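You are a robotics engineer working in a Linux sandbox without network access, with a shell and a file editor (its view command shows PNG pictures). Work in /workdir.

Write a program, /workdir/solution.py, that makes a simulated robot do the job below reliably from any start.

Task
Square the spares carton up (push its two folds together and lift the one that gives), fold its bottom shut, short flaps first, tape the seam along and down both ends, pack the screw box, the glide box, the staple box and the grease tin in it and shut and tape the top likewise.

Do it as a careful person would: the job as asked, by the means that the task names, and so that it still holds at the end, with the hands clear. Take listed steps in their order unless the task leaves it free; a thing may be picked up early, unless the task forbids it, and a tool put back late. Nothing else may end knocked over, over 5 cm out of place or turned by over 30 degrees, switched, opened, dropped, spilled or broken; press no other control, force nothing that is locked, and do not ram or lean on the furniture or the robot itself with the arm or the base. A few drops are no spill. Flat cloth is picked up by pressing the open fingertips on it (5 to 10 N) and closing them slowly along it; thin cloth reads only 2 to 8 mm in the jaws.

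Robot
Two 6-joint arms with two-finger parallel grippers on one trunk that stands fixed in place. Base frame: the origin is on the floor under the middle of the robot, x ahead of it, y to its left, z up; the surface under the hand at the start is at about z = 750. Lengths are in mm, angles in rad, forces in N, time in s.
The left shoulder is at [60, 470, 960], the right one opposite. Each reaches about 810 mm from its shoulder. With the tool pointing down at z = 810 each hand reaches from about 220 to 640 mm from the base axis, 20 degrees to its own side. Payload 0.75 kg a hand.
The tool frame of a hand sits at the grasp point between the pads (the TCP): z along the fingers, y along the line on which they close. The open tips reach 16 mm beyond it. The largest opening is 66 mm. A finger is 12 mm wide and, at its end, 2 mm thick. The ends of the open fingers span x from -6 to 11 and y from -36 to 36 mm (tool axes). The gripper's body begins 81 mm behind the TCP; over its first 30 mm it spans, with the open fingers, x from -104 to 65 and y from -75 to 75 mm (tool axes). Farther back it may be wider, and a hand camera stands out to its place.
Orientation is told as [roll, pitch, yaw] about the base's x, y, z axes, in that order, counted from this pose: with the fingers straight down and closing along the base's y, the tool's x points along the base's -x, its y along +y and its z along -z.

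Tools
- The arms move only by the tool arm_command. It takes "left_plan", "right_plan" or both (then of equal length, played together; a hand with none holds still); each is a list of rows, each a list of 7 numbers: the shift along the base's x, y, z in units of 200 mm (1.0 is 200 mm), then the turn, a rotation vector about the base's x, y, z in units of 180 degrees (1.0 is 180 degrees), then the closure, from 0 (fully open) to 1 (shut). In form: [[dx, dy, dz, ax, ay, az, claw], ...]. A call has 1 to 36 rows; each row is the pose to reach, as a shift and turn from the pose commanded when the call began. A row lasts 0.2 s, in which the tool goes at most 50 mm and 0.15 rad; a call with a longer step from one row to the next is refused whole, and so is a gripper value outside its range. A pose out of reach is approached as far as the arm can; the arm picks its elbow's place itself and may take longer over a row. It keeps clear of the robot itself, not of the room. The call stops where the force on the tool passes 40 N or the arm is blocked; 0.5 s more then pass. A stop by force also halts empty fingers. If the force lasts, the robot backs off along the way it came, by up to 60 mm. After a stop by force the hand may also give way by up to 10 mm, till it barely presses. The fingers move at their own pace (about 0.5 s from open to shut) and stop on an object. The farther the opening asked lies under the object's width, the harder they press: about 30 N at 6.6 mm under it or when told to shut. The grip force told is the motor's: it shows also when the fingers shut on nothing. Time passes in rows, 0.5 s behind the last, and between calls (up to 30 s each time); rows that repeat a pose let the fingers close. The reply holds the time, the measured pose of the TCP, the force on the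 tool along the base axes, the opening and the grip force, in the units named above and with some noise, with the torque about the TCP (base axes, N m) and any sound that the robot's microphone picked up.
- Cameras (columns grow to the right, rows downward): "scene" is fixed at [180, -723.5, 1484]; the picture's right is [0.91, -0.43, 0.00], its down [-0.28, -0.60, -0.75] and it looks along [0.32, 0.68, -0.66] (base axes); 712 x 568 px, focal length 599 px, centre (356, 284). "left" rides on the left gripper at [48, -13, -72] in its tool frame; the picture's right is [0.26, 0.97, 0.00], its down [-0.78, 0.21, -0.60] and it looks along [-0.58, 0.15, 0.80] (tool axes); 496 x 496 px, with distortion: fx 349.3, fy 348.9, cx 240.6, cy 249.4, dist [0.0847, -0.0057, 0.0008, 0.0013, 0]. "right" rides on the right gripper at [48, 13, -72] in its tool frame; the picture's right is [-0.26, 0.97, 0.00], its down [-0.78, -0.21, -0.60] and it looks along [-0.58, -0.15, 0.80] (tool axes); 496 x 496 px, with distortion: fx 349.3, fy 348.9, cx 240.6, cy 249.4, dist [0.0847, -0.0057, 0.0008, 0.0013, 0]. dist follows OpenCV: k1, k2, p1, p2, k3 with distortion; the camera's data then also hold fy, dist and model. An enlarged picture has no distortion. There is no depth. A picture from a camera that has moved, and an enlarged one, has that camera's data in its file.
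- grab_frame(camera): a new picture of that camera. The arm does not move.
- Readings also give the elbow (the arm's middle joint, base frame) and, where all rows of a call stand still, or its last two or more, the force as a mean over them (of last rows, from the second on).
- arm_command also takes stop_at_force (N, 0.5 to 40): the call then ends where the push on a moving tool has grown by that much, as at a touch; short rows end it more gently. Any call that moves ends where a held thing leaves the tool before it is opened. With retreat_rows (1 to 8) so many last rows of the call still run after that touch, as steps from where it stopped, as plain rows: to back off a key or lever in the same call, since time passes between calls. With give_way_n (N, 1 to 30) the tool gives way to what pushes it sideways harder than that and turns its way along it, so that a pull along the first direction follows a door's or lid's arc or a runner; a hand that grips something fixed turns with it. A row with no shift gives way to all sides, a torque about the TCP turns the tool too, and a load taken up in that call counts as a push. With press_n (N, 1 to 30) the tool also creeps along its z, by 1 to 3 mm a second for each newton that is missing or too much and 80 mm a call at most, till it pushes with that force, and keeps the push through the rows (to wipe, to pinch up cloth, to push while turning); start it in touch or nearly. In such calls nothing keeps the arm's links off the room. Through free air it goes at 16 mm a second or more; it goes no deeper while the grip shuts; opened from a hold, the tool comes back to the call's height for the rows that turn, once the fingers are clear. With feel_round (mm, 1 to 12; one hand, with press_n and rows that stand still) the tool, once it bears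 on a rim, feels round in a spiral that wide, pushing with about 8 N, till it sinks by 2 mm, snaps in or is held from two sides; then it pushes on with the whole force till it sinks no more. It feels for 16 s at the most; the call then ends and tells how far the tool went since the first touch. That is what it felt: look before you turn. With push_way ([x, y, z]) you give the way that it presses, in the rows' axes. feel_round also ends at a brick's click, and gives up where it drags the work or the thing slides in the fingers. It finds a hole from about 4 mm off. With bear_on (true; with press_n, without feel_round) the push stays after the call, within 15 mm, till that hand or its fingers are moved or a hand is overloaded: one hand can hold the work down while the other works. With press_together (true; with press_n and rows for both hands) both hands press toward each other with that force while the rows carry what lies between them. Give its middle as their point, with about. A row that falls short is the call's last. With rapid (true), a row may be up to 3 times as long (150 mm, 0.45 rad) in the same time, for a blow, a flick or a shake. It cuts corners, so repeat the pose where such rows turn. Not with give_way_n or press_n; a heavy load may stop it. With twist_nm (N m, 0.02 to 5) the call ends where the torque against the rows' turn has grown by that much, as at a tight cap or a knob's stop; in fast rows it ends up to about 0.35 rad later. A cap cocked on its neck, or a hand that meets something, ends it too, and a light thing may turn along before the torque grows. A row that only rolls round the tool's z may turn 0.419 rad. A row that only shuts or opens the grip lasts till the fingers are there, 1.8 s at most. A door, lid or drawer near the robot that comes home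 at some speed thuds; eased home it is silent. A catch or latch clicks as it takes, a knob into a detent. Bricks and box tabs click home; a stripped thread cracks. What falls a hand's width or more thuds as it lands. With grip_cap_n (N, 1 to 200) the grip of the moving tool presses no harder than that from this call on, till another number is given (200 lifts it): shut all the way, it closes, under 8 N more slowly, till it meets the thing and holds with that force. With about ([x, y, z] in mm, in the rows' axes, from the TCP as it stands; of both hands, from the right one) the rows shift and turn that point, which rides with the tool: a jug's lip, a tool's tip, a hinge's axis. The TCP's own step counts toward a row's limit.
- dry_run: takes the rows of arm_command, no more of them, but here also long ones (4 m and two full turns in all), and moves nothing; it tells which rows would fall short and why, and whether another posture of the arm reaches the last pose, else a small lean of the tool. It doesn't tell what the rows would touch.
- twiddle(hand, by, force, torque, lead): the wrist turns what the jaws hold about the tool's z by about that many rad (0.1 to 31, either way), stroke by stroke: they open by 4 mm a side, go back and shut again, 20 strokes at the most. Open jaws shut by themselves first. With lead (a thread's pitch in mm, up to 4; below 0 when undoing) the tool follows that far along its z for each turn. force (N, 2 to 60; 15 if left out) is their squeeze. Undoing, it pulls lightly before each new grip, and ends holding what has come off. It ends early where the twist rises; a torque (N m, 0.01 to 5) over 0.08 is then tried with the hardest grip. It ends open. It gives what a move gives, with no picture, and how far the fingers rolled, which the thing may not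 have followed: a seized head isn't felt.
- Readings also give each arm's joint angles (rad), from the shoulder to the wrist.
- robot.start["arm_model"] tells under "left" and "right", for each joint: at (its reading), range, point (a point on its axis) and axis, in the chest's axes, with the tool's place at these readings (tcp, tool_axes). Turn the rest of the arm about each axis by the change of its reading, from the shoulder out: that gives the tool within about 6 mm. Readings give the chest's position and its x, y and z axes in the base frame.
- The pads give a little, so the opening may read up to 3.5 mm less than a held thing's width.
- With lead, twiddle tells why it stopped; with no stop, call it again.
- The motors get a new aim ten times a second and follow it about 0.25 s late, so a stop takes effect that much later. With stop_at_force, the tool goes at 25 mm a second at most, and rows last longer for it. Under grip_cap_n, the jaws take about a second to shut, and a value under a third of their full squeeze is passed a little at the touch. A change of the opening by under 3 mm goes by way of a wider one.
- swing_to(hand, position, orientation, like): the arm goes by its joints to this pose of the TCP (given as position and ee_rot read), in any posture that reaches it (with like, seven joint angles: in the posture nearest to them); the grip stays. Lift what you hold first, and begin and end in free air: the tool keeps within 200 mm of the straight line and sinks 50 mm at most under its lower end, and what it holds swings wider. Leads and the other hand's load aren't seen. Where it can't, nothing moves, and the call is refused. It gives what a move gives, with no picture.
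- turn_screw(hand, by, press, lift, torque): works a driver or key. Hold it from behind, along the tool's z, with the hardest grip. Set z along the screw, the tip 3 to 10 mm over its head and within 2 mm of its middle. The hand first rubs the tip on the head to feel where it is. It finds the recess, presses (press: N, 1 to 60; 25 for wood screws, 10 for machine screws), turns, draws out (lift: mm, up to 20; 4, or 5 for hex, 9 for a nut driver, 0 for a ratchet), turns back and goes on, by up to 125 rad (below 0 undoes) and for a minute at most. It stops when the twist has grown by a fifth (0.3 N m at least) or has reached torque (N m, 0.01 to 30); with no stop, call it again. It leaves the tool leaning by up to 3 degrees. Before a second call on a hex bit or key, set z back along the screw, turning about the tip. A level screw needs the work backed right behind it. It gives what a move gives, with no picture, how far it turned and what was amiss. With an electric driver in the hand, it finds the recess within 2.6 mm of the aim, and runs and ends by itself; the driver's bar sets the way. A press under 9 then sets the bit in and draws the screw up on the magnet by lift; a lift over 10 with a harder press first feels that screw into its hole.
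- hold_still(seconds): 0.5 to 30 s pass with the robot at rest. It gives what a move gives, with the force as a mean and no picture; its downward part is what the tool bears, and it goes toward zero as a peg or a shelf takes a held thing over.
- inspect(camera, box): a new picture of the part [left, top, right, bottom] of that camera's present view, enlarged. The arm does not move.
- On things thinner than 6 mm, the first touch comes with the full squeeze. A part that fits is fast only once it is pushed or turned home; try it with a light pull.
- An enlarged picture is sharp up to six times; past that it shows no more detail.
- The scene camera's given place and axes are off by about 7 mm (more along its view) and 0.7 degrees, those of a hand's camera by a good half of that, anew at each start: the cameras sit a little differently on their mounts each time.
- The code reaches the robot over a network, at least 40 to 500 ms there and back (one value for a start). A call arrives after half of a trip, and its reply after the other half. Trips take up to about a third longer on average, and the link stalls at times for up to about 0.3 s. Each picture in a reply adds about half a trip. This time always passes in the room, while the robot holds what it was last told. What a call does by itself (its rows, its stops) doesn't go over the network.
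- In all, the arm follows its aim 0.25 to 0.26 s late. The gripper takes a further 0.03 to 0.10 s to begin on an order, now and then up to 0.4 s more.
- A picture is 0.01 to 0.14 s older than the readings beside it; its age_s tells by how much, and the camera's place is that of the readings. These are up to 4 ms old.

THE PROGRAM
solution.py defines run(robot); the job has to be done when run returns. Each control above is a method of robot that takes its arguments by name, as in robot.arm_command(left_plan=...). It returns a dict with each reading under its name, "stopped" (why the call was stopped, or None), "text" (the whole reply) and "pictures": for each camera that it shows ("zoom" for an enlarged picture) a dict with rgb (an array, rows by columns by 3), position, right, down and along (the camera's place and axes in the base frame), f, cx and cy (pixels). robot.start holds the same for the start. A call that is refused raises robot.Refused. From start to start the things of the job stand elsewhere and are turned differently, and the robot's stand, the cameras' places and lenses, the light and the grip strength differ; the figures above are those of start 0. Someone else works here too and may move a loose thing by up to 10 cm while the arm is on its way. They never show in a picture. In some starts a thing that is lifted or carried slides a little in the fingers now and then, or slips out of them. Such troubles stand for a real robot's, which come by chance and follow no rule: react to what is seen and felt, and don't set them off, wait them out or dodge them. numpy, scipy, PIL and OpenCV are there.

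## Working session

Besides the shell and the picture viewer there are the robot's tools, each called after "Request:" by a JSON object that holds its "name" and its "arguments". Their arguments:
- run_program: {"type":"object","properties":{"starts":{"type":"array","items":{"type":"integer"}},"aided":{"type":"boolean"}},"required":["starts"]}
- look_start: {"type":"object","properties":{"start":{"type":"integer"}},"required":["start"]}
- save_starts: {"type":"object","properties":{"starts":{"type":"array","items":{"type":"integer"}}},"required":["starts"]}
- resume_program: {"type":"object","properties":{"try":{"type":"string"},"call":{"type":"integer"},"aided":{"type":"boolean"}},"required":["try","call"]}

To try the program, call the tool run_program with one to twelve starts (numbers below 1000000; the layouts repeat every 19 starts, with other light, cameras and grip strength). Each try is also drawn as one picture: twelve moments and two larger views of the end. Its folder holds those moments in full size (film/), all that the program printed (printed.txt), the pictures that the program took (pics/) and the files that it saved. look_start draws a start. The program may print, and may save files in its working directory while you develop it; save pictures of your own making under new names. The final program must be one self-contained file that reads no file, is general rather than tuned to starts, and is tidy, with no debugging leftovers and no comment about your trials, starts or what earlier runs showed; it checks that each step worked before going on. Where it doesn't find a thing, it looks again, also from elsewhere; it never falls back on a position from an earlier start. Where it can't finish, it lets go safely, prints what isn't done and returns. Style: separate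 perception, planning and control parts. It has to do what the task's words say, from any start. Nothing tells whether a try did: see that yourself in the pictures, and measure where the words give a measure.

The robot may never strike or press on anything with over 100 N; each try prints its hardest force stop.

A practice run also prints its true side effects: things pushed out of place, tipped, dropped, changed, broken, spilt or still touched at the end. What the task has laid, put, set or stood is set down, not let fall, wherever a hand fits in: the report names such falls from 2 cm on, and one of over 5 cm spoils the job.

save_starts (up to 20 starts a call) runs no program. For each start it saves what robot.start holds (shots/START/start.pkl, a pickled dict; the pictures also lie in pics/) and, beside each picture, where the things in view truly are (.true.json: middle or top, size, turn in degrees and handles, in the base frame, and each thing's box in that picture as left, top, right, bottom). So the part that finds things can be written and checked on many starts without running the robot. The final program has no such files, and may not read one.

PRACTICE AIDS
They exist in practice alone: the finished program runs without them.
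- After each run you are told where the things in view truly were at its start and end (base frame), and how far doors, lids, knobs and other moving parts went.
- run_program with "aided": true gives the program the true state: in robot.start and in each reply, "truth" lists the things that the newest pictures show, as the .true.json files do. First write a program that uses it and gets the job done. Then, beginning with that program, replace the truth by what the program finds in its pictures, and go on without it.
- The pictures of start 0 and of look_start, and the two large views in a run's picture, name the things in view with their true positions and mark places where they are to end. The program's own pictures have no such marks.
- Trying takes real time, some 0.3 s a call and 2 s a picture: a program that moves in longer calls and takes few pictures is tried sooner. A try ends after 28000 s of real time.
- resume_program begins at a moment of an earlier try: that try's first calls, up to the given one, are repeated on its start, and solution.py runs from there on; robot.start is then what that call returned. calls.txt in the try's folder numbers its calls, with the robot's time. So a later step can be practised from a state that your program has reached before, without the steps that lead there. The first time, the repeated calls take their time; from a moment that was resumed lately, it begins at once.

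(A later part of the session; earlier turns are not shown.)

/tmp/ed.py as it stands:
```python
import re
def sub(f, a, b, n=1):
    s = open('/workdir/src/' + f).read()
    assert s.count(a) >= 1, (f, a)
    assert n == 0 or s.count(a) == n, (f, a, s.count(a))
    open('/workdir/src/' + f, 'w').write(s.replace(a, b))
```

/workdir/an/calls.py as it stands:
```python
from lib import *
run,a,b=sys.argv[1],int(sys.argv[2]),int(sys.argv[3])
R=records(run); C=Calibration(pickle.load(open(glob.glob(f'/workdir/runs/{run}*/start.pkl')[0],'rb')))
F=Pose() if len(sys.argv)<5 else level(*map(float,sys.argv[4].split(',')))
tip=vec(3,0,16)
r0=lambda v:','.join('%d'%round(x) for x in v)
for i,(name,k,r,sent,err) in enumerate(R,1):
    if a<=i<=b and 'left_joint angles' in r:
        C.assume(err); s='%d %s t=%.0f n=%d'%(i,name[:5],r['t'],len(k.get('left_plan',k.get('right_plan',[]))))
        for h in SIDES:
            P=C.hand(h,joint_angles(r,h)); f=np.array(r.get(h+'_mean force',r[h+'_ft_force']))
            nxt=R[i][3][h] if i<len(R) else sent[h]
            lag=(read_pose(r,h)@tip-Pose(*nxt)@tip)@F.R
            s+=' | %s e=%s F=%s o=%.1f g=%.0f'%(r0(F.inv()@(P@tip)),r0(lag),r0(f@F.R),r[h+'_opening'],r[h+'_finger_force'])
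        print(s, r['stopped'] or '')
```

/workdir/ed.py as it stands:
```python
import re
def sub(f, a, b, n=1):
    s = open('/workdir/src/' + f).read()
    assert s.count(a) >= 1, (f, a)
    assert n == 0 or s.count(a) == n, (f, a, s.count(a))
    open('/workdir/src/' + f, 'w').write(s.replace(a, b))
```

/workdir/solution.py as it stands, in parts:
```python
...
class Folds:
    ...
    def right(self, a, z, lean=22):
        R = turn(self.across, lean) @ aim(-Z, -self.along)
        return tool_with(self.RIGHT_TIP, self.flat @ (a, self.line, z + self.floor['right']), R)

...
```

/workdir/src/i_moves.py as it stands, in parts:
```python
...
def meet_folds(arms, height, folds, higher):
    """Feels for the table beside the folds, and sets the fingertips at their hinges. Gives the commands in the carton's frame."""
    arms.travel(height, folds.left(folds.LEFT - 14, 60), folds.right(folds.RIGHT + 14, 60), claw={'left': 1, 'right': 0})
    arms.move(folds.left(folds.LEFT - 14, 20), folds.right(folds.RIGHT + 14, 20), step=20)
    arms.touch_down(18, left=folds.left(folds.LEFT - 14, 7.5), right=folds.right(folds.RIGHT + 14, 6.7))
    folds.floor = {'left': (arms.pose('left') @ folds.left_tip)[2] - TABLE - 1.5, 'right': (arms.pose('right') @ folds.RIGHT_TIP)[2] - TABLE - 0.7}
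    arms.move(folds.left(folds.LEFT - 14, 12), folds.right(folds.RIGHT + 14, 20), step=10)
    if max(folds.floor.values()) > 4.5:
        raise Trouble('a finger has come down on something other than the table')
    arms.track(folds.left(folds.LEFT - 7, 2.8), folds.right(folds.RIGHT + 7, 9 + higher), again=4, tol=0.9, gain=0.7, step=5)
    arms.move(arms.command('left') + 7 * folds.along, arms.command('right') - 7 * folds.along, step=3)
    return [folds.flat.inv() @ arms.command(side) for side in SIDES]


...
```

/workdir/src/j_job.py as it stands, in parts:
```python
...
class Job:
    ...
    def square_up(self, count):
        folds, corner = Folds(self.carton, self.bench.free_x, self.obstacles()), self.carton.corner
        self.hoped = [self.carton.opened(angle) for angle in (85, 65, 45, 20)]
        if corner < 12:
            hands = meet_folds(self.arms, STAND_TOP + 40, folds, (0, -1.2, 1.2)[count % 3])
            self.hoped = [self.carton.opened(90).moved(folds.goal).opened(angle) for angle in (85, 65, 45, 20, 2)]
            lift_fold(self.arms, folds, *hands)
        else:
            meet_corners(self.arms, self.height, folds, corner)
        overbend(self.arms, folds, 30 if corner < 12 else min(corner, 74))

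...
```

```bash
cd /workdir && cat old/src_102/*.py > solution.py; for d in runs/106*; do echo $d; grep RES $d/log.txt | sort -k5,5n -k3,3n | cut -c5-; tail -1 $d/log.txt; done
```

```text
runs/106_start123
h -2.4 push 12 zl 1.8 zr 6.0 span 370.4 F -16 15 floor -0.3 0.5 ang 17.2
h -1.2 push 12 zl 2.3 zr 6.6 span 370.7 F -16 15 floor -0.3 0.8 ang 17.1
h 0.0 push 12 zl 1.7 zr 7.5 span 370.6 F -12 15 floor -0.4 0.8 ang 16.9
h 1.2 push 12 zl 1.8 zr 10.3 span 370.9 F -17 17 floor -0.3 0.9 ang 17.0
h 2.4 push 12 zl 2.8 zr 10.7 span 370.2 F -18 15 floor -0.4 0.5 ang 17.2
h -2.4 push 16 zl 2.2 zr 5.2 span 370.2 F -18 20 floor -0.6 1.0 ang 17.1
h -1.2 push 16 zl 2.0 zr 7.0 span 371.5 F -19 19 floor -0.5 0.9 ang 17.6
h 0.0 push 16 zl 1.4 zr 9.2 span 370.9 F -21 21 floor -0.5 0.8 ang 17.0
h 1.2 push 16 zl 1.8 zr 8.4 span 370.6 F -21 19 floor 0.0 0.8 ang 17.1
h 2.4 push 16 zl 1.8 zr 10.6 span 370.8 F -19 20 floor -0.3 1.0 ang 17.3
h -2.4 push 20 zl 2.1 zr 6.4 span 370.1 F -22 24 floor -0.4 0.8 ang 17.1
h -1.2 push 20 zl 1.1 zr 6.8 span 371.2 F -20 23 floor -0.2 0.9 ang 17.1
h 0.0 push 20 zl 2.0 zr 8.3 span 371.3 F -23 24 floor -0.7 0.7 ang 17.5
h 1.2 push 20 zl 1.7 zr 10.1 span 370.3 F -21 25 floor -0.4 0.8 ang 17.5
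h 2.4 push 20 zl 2.5 zr 10.2 span 371.1 F -21 25 floor -0.1 0.4 ang 17.1
END t=807 c=429
runs/106_start13
h -2.4 push 12 zl 2.5 zr 6.3 span 370.2 F -20 15 floor 0.5 -0.5 ang 17.5
h -1.2 push 12 zl 2.1 zr 7.3 span 370.3 F -20 16 floor 0.8 -0.6 ang 17.4
h 0.0 push 12 zl 1.8 zr 8.9 span 370.9 F -18 13 floor 0.7 -0.3 ang 17.5
h 1.2 push 12 zl 2.1 zr 9.8 span 369.6 F -16 16 floor 1.1 -0.5 ang 17.9
h 2.4 push 12 zl 2.1 zr 11.4 span 370.4 F -20 15 floor 0.6 -0.5 ang 17.7
h -2.4 push 16 zl 2.2 zr 6.9 span 370.0 F -22 19 floor 0.9 -0.4 ang 17.5
h -1.2 push 16 zl 4.7 zr 8.4 span 369.9 F -17 20 floor 0.9 -0.3 ang 17.9
h 0.0 push 16 zl 2.9 zr 8.5 span 370.3 F -21 19 floor 0.6 -0.5 ang 17.5
h 1.2 push 16 zl 2.4 zr 11.9 span 370.3 F -20 18 floor 0.4 -0.6 ang 17.8
h 2.4 push 16 zl 2.1 zr 11.4 span 370.2 F -23 19 floor 0.8 -0.8 ang 17.6
h -2.4 push 20 zl 2.2 zr 7.7 span 370.3 F -26 23 floor 0.9 -0.3 ang 18.4
h -1.2 push 20 zl 3.9 zr 9.4 span 369.5 F -22 24 floor 1.0 -0.4 ang 17.7
h 0.0 push 20 zl 2.4 zr 9.4 span 369.3 F -20 23 floor 0.6 -0.6 ang 17.8
h 1.2 push 20 zl 2.2 zr 12.2 span 370.4 F -24 24 floor 0.6 -0.6 ang 18.1
h 2.4 push 20 zl 2.7 zr 11.8 span 369.8 F -26 23 floor 1.0 -0.5 ang 18.0
END t=868 c=427
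runs/106_start142
h -2.4 push 12 zl 4.4 zr 4.8 span 370.7 F -14 14 floor 0.2 0.8 ang 2.0
h -1.2 push 12 zl 2.4 zr 4.9 span 371.1 F -14 16 floor 0.0 0.7 ang 16.8
h 0.0 push 12 zl 3.5 zr 7.4 span 370.7 F -16 17 floor 0.5 0.4 ang 16.2
h 1.2 push 12 zl 4.3 zr 9.0 span 370.0 F -16 15 floor 0.0 0.4 ang 17.2
h 2.4 push 12 zl 1.3 zr 10.6 span 370.5 F -15 19 floor 0.4 0.4 ang 17.2
h -2.4 push 16 zl 1.8 zr 6.0 span 370.4 F -18 20 floor 0.2 1.0 ang 16.7
h -1.2 push 16 zl 1.9 zr 8.7 span 370.4 F -20 17 floor 0.6 0.8 ang 17.5
h 0.0 push 16 zl 2.4 zr 9.2 span 371.1 F -23 19 floor -0.1 0.5 ang 16.6
h 1.2 push 16 zl 3.6 zr 10.2 span 370.2 F -20 21 floor 0.4 0.9 ang 16.9
h 2.4 push 16 zl 1.6 zr 11.3 span 370.7 F -22 19 floor 0.4 0.7 ang 17.2
h -2.4 push 20 zl 1.3 zr 5.3 span 370.5 F -24 24 floor 0.2 1.0 ang 2.0
h -1.2 push 20 zl 2.9 zr 7.4 span 370.7 F -21 25 floor 0.8 1.1 ang 17.0
h 0.0 push 20 zl 3.9 zr 7.8 span 370.2 F -24 25 floor 0.6 0.7 ang 17.2
h 1.2 push 20 zl 4.1 zr 11.3 span 370.4 F -24 22 floor 0.1 0.5 ang 17.3
h 2.4 push 20 zl 2.3 zr 11.0 span 370.5 F -24 24 floor -0.1 0.5 ang 17.6
END t=747 c=418
runs/106_start15
h -2.4 push 12 zl 3.9 zr 7.3 span 359.2 F -18 11 floor -0.2 -2.3 ang 24.7
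h -1.2 push 12 zl 3.5 zr 9.8 span 358.6 F -19 11 floor -0.6 -2.0 ang 26.0
h 0.0 push 12 zl 3.5 zr 9.3 span 358.5 F -18 11 floor -1.2 -1.9 ang 26.0
h 1.2 push 12 zl 3.6 zr 10.8 span 365.7 F -19 15 floor -0.3 -1.8 ang 27.0
h 2.4 push 12 zl 2.5 zr 12.0 span 369.2 F -22 12 floor -0.3 -1.8 ang 18.3
h -2.4 push 16 zl 2.8 zr 8.2 span 369.9 F -27 18 floor -1.3 -2.5 ang 2.0
h -1.2 push 16 zl 1.5 zr 9.4 span 369.8 F -27 18 floor 0.4 -1.7 ang 17.3
h 0.0 push 16 zl 1.7 zr 8.1 span 369.7 F -19 18 floor -0.3 -2.1 ang 17.1
h 1.2 push 16 zl 2.2 zr 10.9 span 365.6 F -22 18 floor -0.1 -2.3 ang 27.3
h 2.4 push 16 zl 12.1 zr 14.0 span 322.2 F -4 0 floor -0.6 -2.0 ang 2.0
h -2.4 push 20 zl 4.6 zr 8.2 span 358.4 F -19 19 floor 0.2 -2.0 ang 26.7
h -1.2 push 20 zl 2.9 zr 8.6 span 368.7 F -20 23 floor -0.7 -2.0 ang 27.0
h 0.0 push 20 zl 2.1 zr 9.5 span 368.9 F -22 22 floor -0.0 -1.8 ang 18.0
h 1.2 push 20 zl 4.1 zr 11.7 span 358.5 F -11 20 floor 0.4 -2.3 ang 28.0
h 2.4 push 20 zl 1.6 zr 12.0 span 369.4 F -29 23 floor 0.1 -2.0 ang 18.1
END t=962 c=431
runs/106_start81
h -2.4 push 12 zl 2.5 zr 6.8 span 370.5 F -14 15 floor -1.4 0.6 ang 16.6
h -1.2 push 12 zl 1.6 zr 8.6 span 370.0 F -14 15 floor -1.2 0.6 ang 17.1
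h 0.0 push 12 zl 2.1 zr 8.2 span 370.8 F -19 12 floor -1.0 0.9 ang 16.8
h 1.2 push 12 zl 2.4 zr 8.7 span 370.5 F -15 16 floor -1.8 0.3 ang 17.4
h 2.4 push 12 zl 2.4 zr 9.9 span 371.3 F -18 17 floor -1.2 0.7 ang 18.0
h -2.4 push 16 zl 1.7 zr 6.2 span 370.2 F -23 20 floor -1.1 0.7 ang 17.7
h -1.2 push 16 zl 4.3 zr 9.0 span 370.4 F -24 20 floor -1.2 0.5 ang 17.5
h 0.0 push 16 zl 2.5 zr 10.1 span 370.6 F -27 19 floor -1.7 0.6 ang 18.0
h 1.2 push 16 zl 2.1 zr 10.0 span 370.3 F -26 20 floor -1.4 0.2 ang 17.8
h 2.4 push 16 zl 2.8 zr 10.9 span 370.2 F -20 20 floor -1.6 0.7 ang 18.4
h -2.4 push 20 zl 2.5 zr 5.9 span 370.9 F -24 24 floor -1.9 0.6 ang 17.9
h -1.2 push 20 zl 2.3 zr 7.0 span 370.5 F -29 26 floor -1.5 0.7 ang 17.4
h 0.0 push 20 zl 2.9 zr 8.9 span 369.7 F -25 25 floor -1.8 0.8 ang 18.5
h 1.2 push 20 zl 1.6 zr 10.7 span 370.3 F -25 23 floor -1.5 1.0 ang 18.6
h 2.4 push 20 zl 3.4 zr 12.1 span 370.0 F -22 25 floor -1.5 0.5 ang 18.4
END t=795 c=432
runs/106_start96
h -2.4 push 12 zl 1.6 zr 6.8 span 371.5 F -19 14 floor -0.0 -1.1 ang 18.8
h -1.2 push 12 zl 1.6 zr 7.8 span 370.9 F -21 13 floor 0.4 -0.4 ang 18.2
h 0.0 push 12 zl 1.7 zr 8.2 span 371.3 F -12 14 floor 1.0 -1.3 ang 18.0
h 1.2 push 12 zl 1.3 zr 11.0 span 371.3 F -22 14 floor 0.7 -1.1 ang 17.5
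h 2.4 push 12 zl 1.1 zr 12.5 span 371.7 F -4 13 floor 0.9 -0.6 ang 2.0
h -2.4 push 16 TROUBLE stopped in row 5 (left hand): the force on the tool passed its limit at 40 N (th
h -1.2 push 16 zl 2.9 zr 8.3 span 371.3 F -25 19 floor -0.5 -1.2 ang 17.9
h 0.0 push 16 zl 1.2 zr 10.7 span 371.2 F -31 18 floor 0.4 -1.0 ang 19.5
h 1.2 push 16 zl 1.6 zr 9.6 span 370.6 F -12 20 floor 0.2 -1.0 ang 18.4
h 2.4 push 16 zl 2.3 zr 13.6 span 371.4 F -19 20 floor -0.0 -0.5 ang 18.3
h -2.4 push 20 zl 1.8 zr 6.4 span 370.6 F -20 24 floor -0.4 -1.3 ang 2.0
h -1.2 push 20 zl 1.3 zr 8.3 span 371.5 F -23 24 floor 0.6 -1.3 ang 19.3
h 0.0 push 20 zl 1.3 zr 8.9 span 370.5 F -21 22 floor 1.0 -1.4 ang 18.5
h 1.2 push 20 zl 2.0 zr 10.5 span 370.7 F -21 22 floor -0.1 -1.1 ang 18.6
h 2.4 push 20 zl 2.3 zr 11.8 span 371.3 F -17 23 floor -0.0 -0.8 ang 19.0
END t=802 c=435
```

```bash
cd /workdir && grep -n -B3 -A3 "fold has not" runs/090_start96/log.txt runs/088_start81/log.txt | cut -c1-200; ./py an/calls.py 090_start96 36 50 429,-150,750,-90; grep -n "stopped" runs/106_start96/log.txt | head; grep -n "class Arms" -A200 src/g_arms.py | sed -n 1,215p
```

```text
runs/090_start96/log.txt-8-    disc tape gun [488,-575,749,-1,-1] m=0.87 d=0.8 | true 495,-570,779 yaw 0.0
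runs/090_start96/log.txt-9-    see carton [423,-227,750,-90,2,0,0,0,0] m=0.80 d=0.3 Lo | true 429,-225,756 yaw -90  t=74 c=33
runs/090_start96/log.txt-10-== square the carton up 0 t=74 c=33
runs/090_start96/log.txt:11:   TROUBLE Trouble('the fold has not given') t=107 c=53 @ lift_fold:1353 < square_up:1687
runs/090_start96/log.txt-12-     t=107 | l p=379,-21,773 e=-3,0,-2 a=0.9 F=11,-14,-5 o=0.0 | r p=381,-400,788 e=-3,2,-2 a=0.8 F=1,0,-6 o=66.1
runs/090_start96/log.txt-13-    see carton [384,-225,750,-91,2,0,0,0,0] m=0.94 d=0.4 Lo | true 390,-224,756 yaw -91  t=124 c=60
runs/090_start96/log.txt-14-== square the carton up 1 t=124 c=60
--
runs/088_start81/log.txt-8-    disc tape gun [499,-466,751,0,-1] m=0.85 d=0.5 | true 495,-470,779 yaw 0.0
runs/088_start81/log.txt-9-    see carton [442,-135,750,-93,2,0,0,0,0] m=0.92 d=0.3 Lo | true 441,-141,756 yaw -93  t=74 c=33
runs/088_start81/log.txt-10-== square the carton up 0 t=74 c=33
runs/088_start81/log.txt:11:   TROUBLE Trouble('the fold has not given') t=109 c=53 @ lift_fold:1329 < square_up:1660
runs/088_start81/log.txt-12-     t=109 | l p=403,71,771 e=-2,0,-3 a=0.5 F=10,-10,-6 o=0.0 | r p=405,-308,792 e=0,1,0 a=0.2 F=10,2,-8 o=65.9
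runs/088_start81/log.txt-13-    see carton [404,-133,750,-91,2,-4,2,0,1] m=0.94 d=0.5 Lo | true 403,-138,756 yaw -91  t=125 c=60
runs/088_start81/log.txt-14-== square the carton up 1 t=125 c=60
36 arm_c t=82 n=5 | -126,-6,2 e=-3,-2,-5 F=-2,-2,6 o=0.0 g=26 | 244,-14,16 e=-1,-6,-3 F=0,-5,4 o=66.1 g=0 
37 arm_c t=83 n=2 | -126,-6,2 e=-3,-2,-2 F=-7,-4,9 o=0.0 g=26 | 244,-13,14 e=-2,-6,-3 F=0,-3,4 o=66.1 g=0 
38 arm_c t=84 n=2 | -127,-5,2 e=-4,-2,0 F=-19,-15,15 o=0.0 g=26 | 244,-12,12 e=-1,-5,-1 F=1,-12,14 o=65.4 g=0 
39 arm_c t=85 n=2 | -127,-5,2 e=-4,-1,3 F=-22,-18,17 o=0.0 g=26 | 245,-12,12 e=-1,-5,2 F=0,-13,20 o=65.1 g=0 
40 arm_c t=86 n=2 | -126,-5,2 e=-4,-1,3 F=-21,-17,16 o=0.0 g=26 | 245,-12,11 e=-1,-4,5 F=2,-16,26 o=65.2 g=0 
41 arm_c t=88 n=3 | -125,-3,8 e=-7,-4,-28 F=11,10,-6 o=0.0 g=26 | 245,-9,29 e=-1,-9,-12 F=0,1,-6 o=66.1 g=0 
42 arm_c t=89 n=3 | -120,-2,2 e=-8,-1,-8 F=-18,-14,6 o=0.0 g=26 | 242,-11,18 e=3,-5,-2 F=1,-4,4 o=66.1 g=0 
43 arm_c t=90 n=1 | -118,-1,3 e=-9,1,-10 F=-15,-11,3 o=0.0 g=26 | 238,-6,19 e=2,-8,-6 F=0,-3,1 o=66.1 g=0 
44 arm_c t=90 n=1 | -118,-6,3 e=-10,-3,-25 F=18,15,-6 o=0.0 g=25 | 238,-6,19 e=1,-5,-9 F=1,6,-4 o=66.1 g=0 
45 arm_c t=91 n=1 | -113,-5,7 e=-6,-3,-9 F=-14,-12,2 o=0.0 g=26 | 237,-7,20 e=1,-5,-10 F=0,9,-6 o=66.1 g=0 
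46 arm_c t=92 n=1 | -114,-7,4 e=-1,-3,-10 F=6,4,1 o=0.0 g=26 | 238,-8,20 e=0,-4,-8 F=-1,5,-4 o=66.1 g=0 
47 arm_c t=93 n=3 | -111,-5,2 e=-7,-2,-9 F=-19,-15,7 o=0.0 g=26 | 233,-7,19 e=3,-5,-7 F=2,5,-3 o=66.1 g=0 
48 arm_c t=96 n=10 | -110,-2,2 e=-31,24,-19 F=-21,-8,4 o=0.0 g=25 | 234,-8,20 e=24,-1,-8 F=11,-3,1 o=66.1 g=0 
49 arm_c t=98 n=8 | -113,-43,2 e=-24,28,-9 F=-5,6,8 o=0.0 g=25 | 231,-50,19 e=18,3,-3 F=9,5,3 o=66.1 g=1 
50 arm_c t=100 n=5 | -112,-43,2 e=-43,38,-24 F=-20,-2,2 o=0.0 g=26 | 231,-50,19 e=29,5,-5 F=16,-1,2 o=66.2 g=0 
30:      ! stopped 585.5 stopped in row 5 (left hand): the force on the tool passed its limit at 40 N (the readings are from after the stop); the
31:RES h -2.4 push 16 TROUBLE stopped in row 5 (left hand): the force on the tool passed its limit at 40 N (th
5:class Arms:
6-    """Moves the hands in true coordinates: undoes the zero errors and the joints' lag, and makes the rows."""
7-
8-    LAG = 6.3e-5  # rad by which a rising joint trails its command, for each mm of lever on it
9-
10-    def __init__(self, robot):
11-        self.robot, self.last = robot, robot.start
12-        self.calibration = Calibration(robot.start)
13-        self.sent, self.aim, self.rising, self.lead, self.flipped = {}, {}, {}, {}, {}
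14-        self.claw, self.load, self.astray = dict.fromkeys(SIDES, 0.0), dict.fromkeys(SIDES, NOTHING), set()
15-        for side in SIDES:
16-            self._rest(side)
17-
18-    def _rest(self, side):
19-        """Takes the readings for the command, which is then known only roughly."""
20-        self.astray.add(side)
21-        self.sent[side], self.aim[side] = read_pose(self.last, side), joint_angles(self.last, side)
22-        self.rising[side], self.lead[side], self.flipped[side] = np.zeros(2), np.zeros(6), self.aim[side][4] < 0
23-
24-    def _take_reply(self, reply):
25-        self.last = reply
26-        why = reply['stopped'] or next((key for key in reply if 'out of reach' in key), None)
27-        if why:
28-            for side in SIDES:
29-                self._rest(side)
30-            raise (Slip if 'left the tool' in str(why) else Trouble)(why)
31-
32-    def pose(self, side):
33-        return self.calibration.hand(side, joint_angles(self.last, side))
34-
35-    def command(self, side):
36-        return self.calibration.hand(side, self.aim[side])
37-
38-    def opening(self, side):
39-        return self.last[side + '_opening']
40-
41-    def holds(self, side):
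42-        return len(self.load[side]) > 0 and self.opening(side) > 12
43-
44-    def look(self, side):
45-        data = self.robot.grab_frame(camera=side)['pictures'][side]
46-        joints = posture(side, camera_pose(data) @ self.calibration.mount[side].inv(), self.flipped[side])
47-        return self.calibration.place(Picture(data, side, joints, self.opening(side)))
48-
49-    def swing(self, side, joints):
50-        """Goes to these readings of the joints, and so gives the command a known value."""
51-        goal = forward(side, joints)
52-        angles = Rotation.from_matrix(goal.R @ TOOL_DOWN).as_euler('xyz')
53-        self._take_reply(self.robot.swing_to(hand=side, position=goal.p.tolist(), orientation=angles.tolist(),
54-                                             like=np.insert(joints, 2, 0).tolist()))
55-        self._rest(side)
56-        self.sent[side], self.aim[side] = goal, np.array(joints, float)
57-        self.astray.remove(side)
58-
59-    def _lead_rising_joints(self, side, pose):
60-        """The command that takes the hand on to this pose."""
61-        q = self.calibration.readings(side, pose, self.flipped[side])
62-        self.rising[side] = np.clip(self.rising[side] - (q - self.aim[side])[1:3] / 0.004, 0, 1)
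63-        self.aim[side] = q
64-        lever = (pose.p - 110 * pose.R[:, 2] - SHOULDER[side])[:2] @ vec(math.cos(q[0]), END[side] * math.sin(q[0]))
65-        levers = vec(lever, lever - 59.5 * math.cos(q[1]) - 300 * math.sin(q[1]))
66-        return forward(side, np.clip(q - np.r_[0, self.LAG * levers * self.rising[side], 0, 0, 0], *JOINT_RANGE.T))
67-
68-    @staticmethod
69-    def _divide(ways, step, twist):
70-        """Cuts ways of equal length, each with its start, into even steps."""
71-        steps = {side: [] for side in ways}
72-        for i in range(len(next(iter(ways.values()))) - 1):
73-            gaps = [way[i].gap(way[i + 1]) for way in ways.values()]
74-            n = max(1, math.ceil(max(max(d / step, a / twist) for d, a in gaps)))
75-            for side, way in ways.items():
76-                steps[side] += [way[i].toward(way[i + 1], (k + 1) / n) for k in range(n)]
77-        return steps
78-
79-    def _row(self, side, pose):
80-        base = self.sent[side]
81-        return np.round(np.r_[(pose.p - base.p) / 200, rotvec(pose.R @ base.R.T) / math.pi, self.claw[side]], 8).tolist()
82-
83-    @staticmethod
84-    def _ways(left, right):
85-        return {side: [way] if isinstance(way, Pose) else list(way) for side, way in zip(SIDES, (left, right)) if way is not None}
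86-
87-    def move(self, left=None, right=None, step=36.0, twist=0.125, claw=None, hold=0, **options):
88-        """Both hands pass their way points together, and then stand still for so many rows."""
89-        ways = self._ways(left, right)
90-        self.lead.update({side: np.zeros(6) for side in ways})
91-        self.claw.update(claw or {})
92-        for side, closure in (claw or {}).items():
93-            ways.setdefault(side, [self.command(side)])
94-            self.load[side] = self.load[side] if closure > 0.5 else NOTHING
95-        count = max(len(way) for way in ways.values())
96-        rows = self._divide({s: [self.command(s)] + way + way[-1:] * (count - len(way)) for s, way in ways.items()}, step, twist)
97-        rows = self._divide({s: [self.sent[s]] + [self._lead_rising_joints(s, pose) for pose in r] for s, r in rows.items()}, 49, 0.148)
98-        rows = {s: r + r[-1:] * hold for s, r in rows.items()}
99-        while next(iter(rows.values())):
100-            n = min(next((k for k, pose in enumerate(r[:36]) if self.sent[s].gap(pose)[1] > 2.9), 36) for s, r in rows.items())
101-            self._take_reply(self.robot.arm_command(**{s + '_plan': [self._row(s, pose) for pose in r[:n]] for s, r in rows.items()}, **options))
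102-            self.sent.update({s: r[:n][-1] for s, r in rows.items()})
103-            rows = {s: r[n:] for s, r in rows.items()}
104-
105-    def together(self, pairs, **options):
106-        self.move(*zip(*pairs), **options)
107-
108-    def go(self, side, way, **options):
109-        self.move(**{side: way}, **options)
110-
111-    def grip(self, side, closure, **options):
112-        self.move(claw={side: closure}, **options)
113-
114-    def travel(self, height, left=None, right=None, flipped=False, **options):
115-        """Goes to the goals over all that is below this height. Wrists flip with the arms drawn back."""
116-        goals = {side: goal for side, goal in zip(SIDES, (left, right)) if goal}
117-        flipping = [side for side in goals if self.flipped[side] != flipped]
118-        if flipping:
119-            pitch = 0.4 if flipped else -0.4
120-            self.travel(height, **{side: forward(side, (*PARKED, 0, pitch, 0)) for side in flipping}, flipped=not flipped)
121-            for side in flipping:
122-                self.swing(side, (*PARKED, 0, -pitch, 0))
123-        for side in sorted(self.astray & set(goals)):
124-            self.go(side, within_reach(side, lifted(self.command(side), height + 15, self.load[side]), 580))
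125-            self.swing(side, self.aim[side])
126-        self.move(**{side: way_over(side, self.command(side), goal, flipped, height, self.load[side]) for side, goal in goals.items()}, **options)
127-
128-    def track(self, left=None, right=None, gain=0.9, again=0, tol=2.0, free=0 * Z, **options):
129-        """Passes the way points one by one, each led by what the readings have lagged so far, but for the free direction."""
130-        ways = self._ways(left, right)
131-        count, leads = len(next(iter(ways.values()))), {side: self.lead[side] for side in ways}
132-        for i in range(count + again):
133-            aims, worst = {side: way[min(i, count - 1)] for side, way in ways.items()}, 0
134-            self.move(**{side: Pose(q.p + leads[side][:3], spin(leads[side][3:]) @ q.R) for side, q in aims.items()}, **options)
135-            for side, goal in aims.items():
136-                now = self.pose(side)
137-                miss = goal.p - now.p - free * ((goal.p - now.p) @ free)
138-                lead = leads[side] + gain * np.r_[miss, 0.7 * rotvec(goal.R @ now.R.T)]
139-                self.lead[side] = leads[side] = np.clip(lead, *np.outer((-1, 1), [30] * 3 + [0.1] * 3))
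140-                worst = max(worst, np.linalg.norm(miss))
141-            if i >= count - 1 and worst < tol:
142-                break
143-
144-    def touch_down(self, depth, **starts):
145-        """Lowers the hands from these commands till each is held up."""
146-        for down in range(0, depth + 1, 3):
147-            self.move(**{side: pose - down * Z for side, pose in starts.items()}, step=4, hold=1)
148-            starts = {side: pose for side, pose in starts.items() if self.pose(side).p[2] - self.command(side).p[2] < 2.5}
149-            if not starts:
150-                return
151-        raise Trouble('no ground was felt')
152-
153-    def park(self, height, *sides):
154-        for side in sides:
155-            self.travel(height, **{side: forward(side, (*PARKED, 0, 0.5, 0))})
156-
157-
```

```bash
cd /workdir && cat > /tmp/e.py <<'E'
from ed import sub
sub('i_moves.py','folds.right(folds.RIGHT + 7, 9 + higher)','folds.right(folds.RIGHT + 7, 9.6 + higher)')
sub('j_job.py','(0, -1.2, 1.2)[count % 3]','(0, 1.2, -1.2)[count % 3]')
E
./py /tmp/e.py; diff -r src old/src_102; cat src/*.py > solution.py && python3 -m py_compile solution.py && cp -r src old/src_107
```

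```text
diff -r src/i_moves.py old/src_102/i_moves.py
14c14
<     arms.track(folds.left(folds.LEFT - 7, 2.8), folds.right(folds.RIGHT + 7, 9.6 + higher), again=4, tol=0.9, gain=0.7, step=5)
---
>     arms.track(folds.left(folds.LEFT - 7, 2.8), folds.right(folds.RIGHT + 7, 9 + higher), again=4, tol=0.9, gain=0.7, step=5)
diff -r src/j_job.py old/src_102/j_job.py
144c144
<             hands = meet_folds(self.arms, STAND_TOP + 40, folds, (0, 1.2, -1.2)[count % 3])
---
>             hands = meet_folds(self.arms, STAND_TOP + 40, folds, (0, -1.2, 1.2)[count % 3])
```

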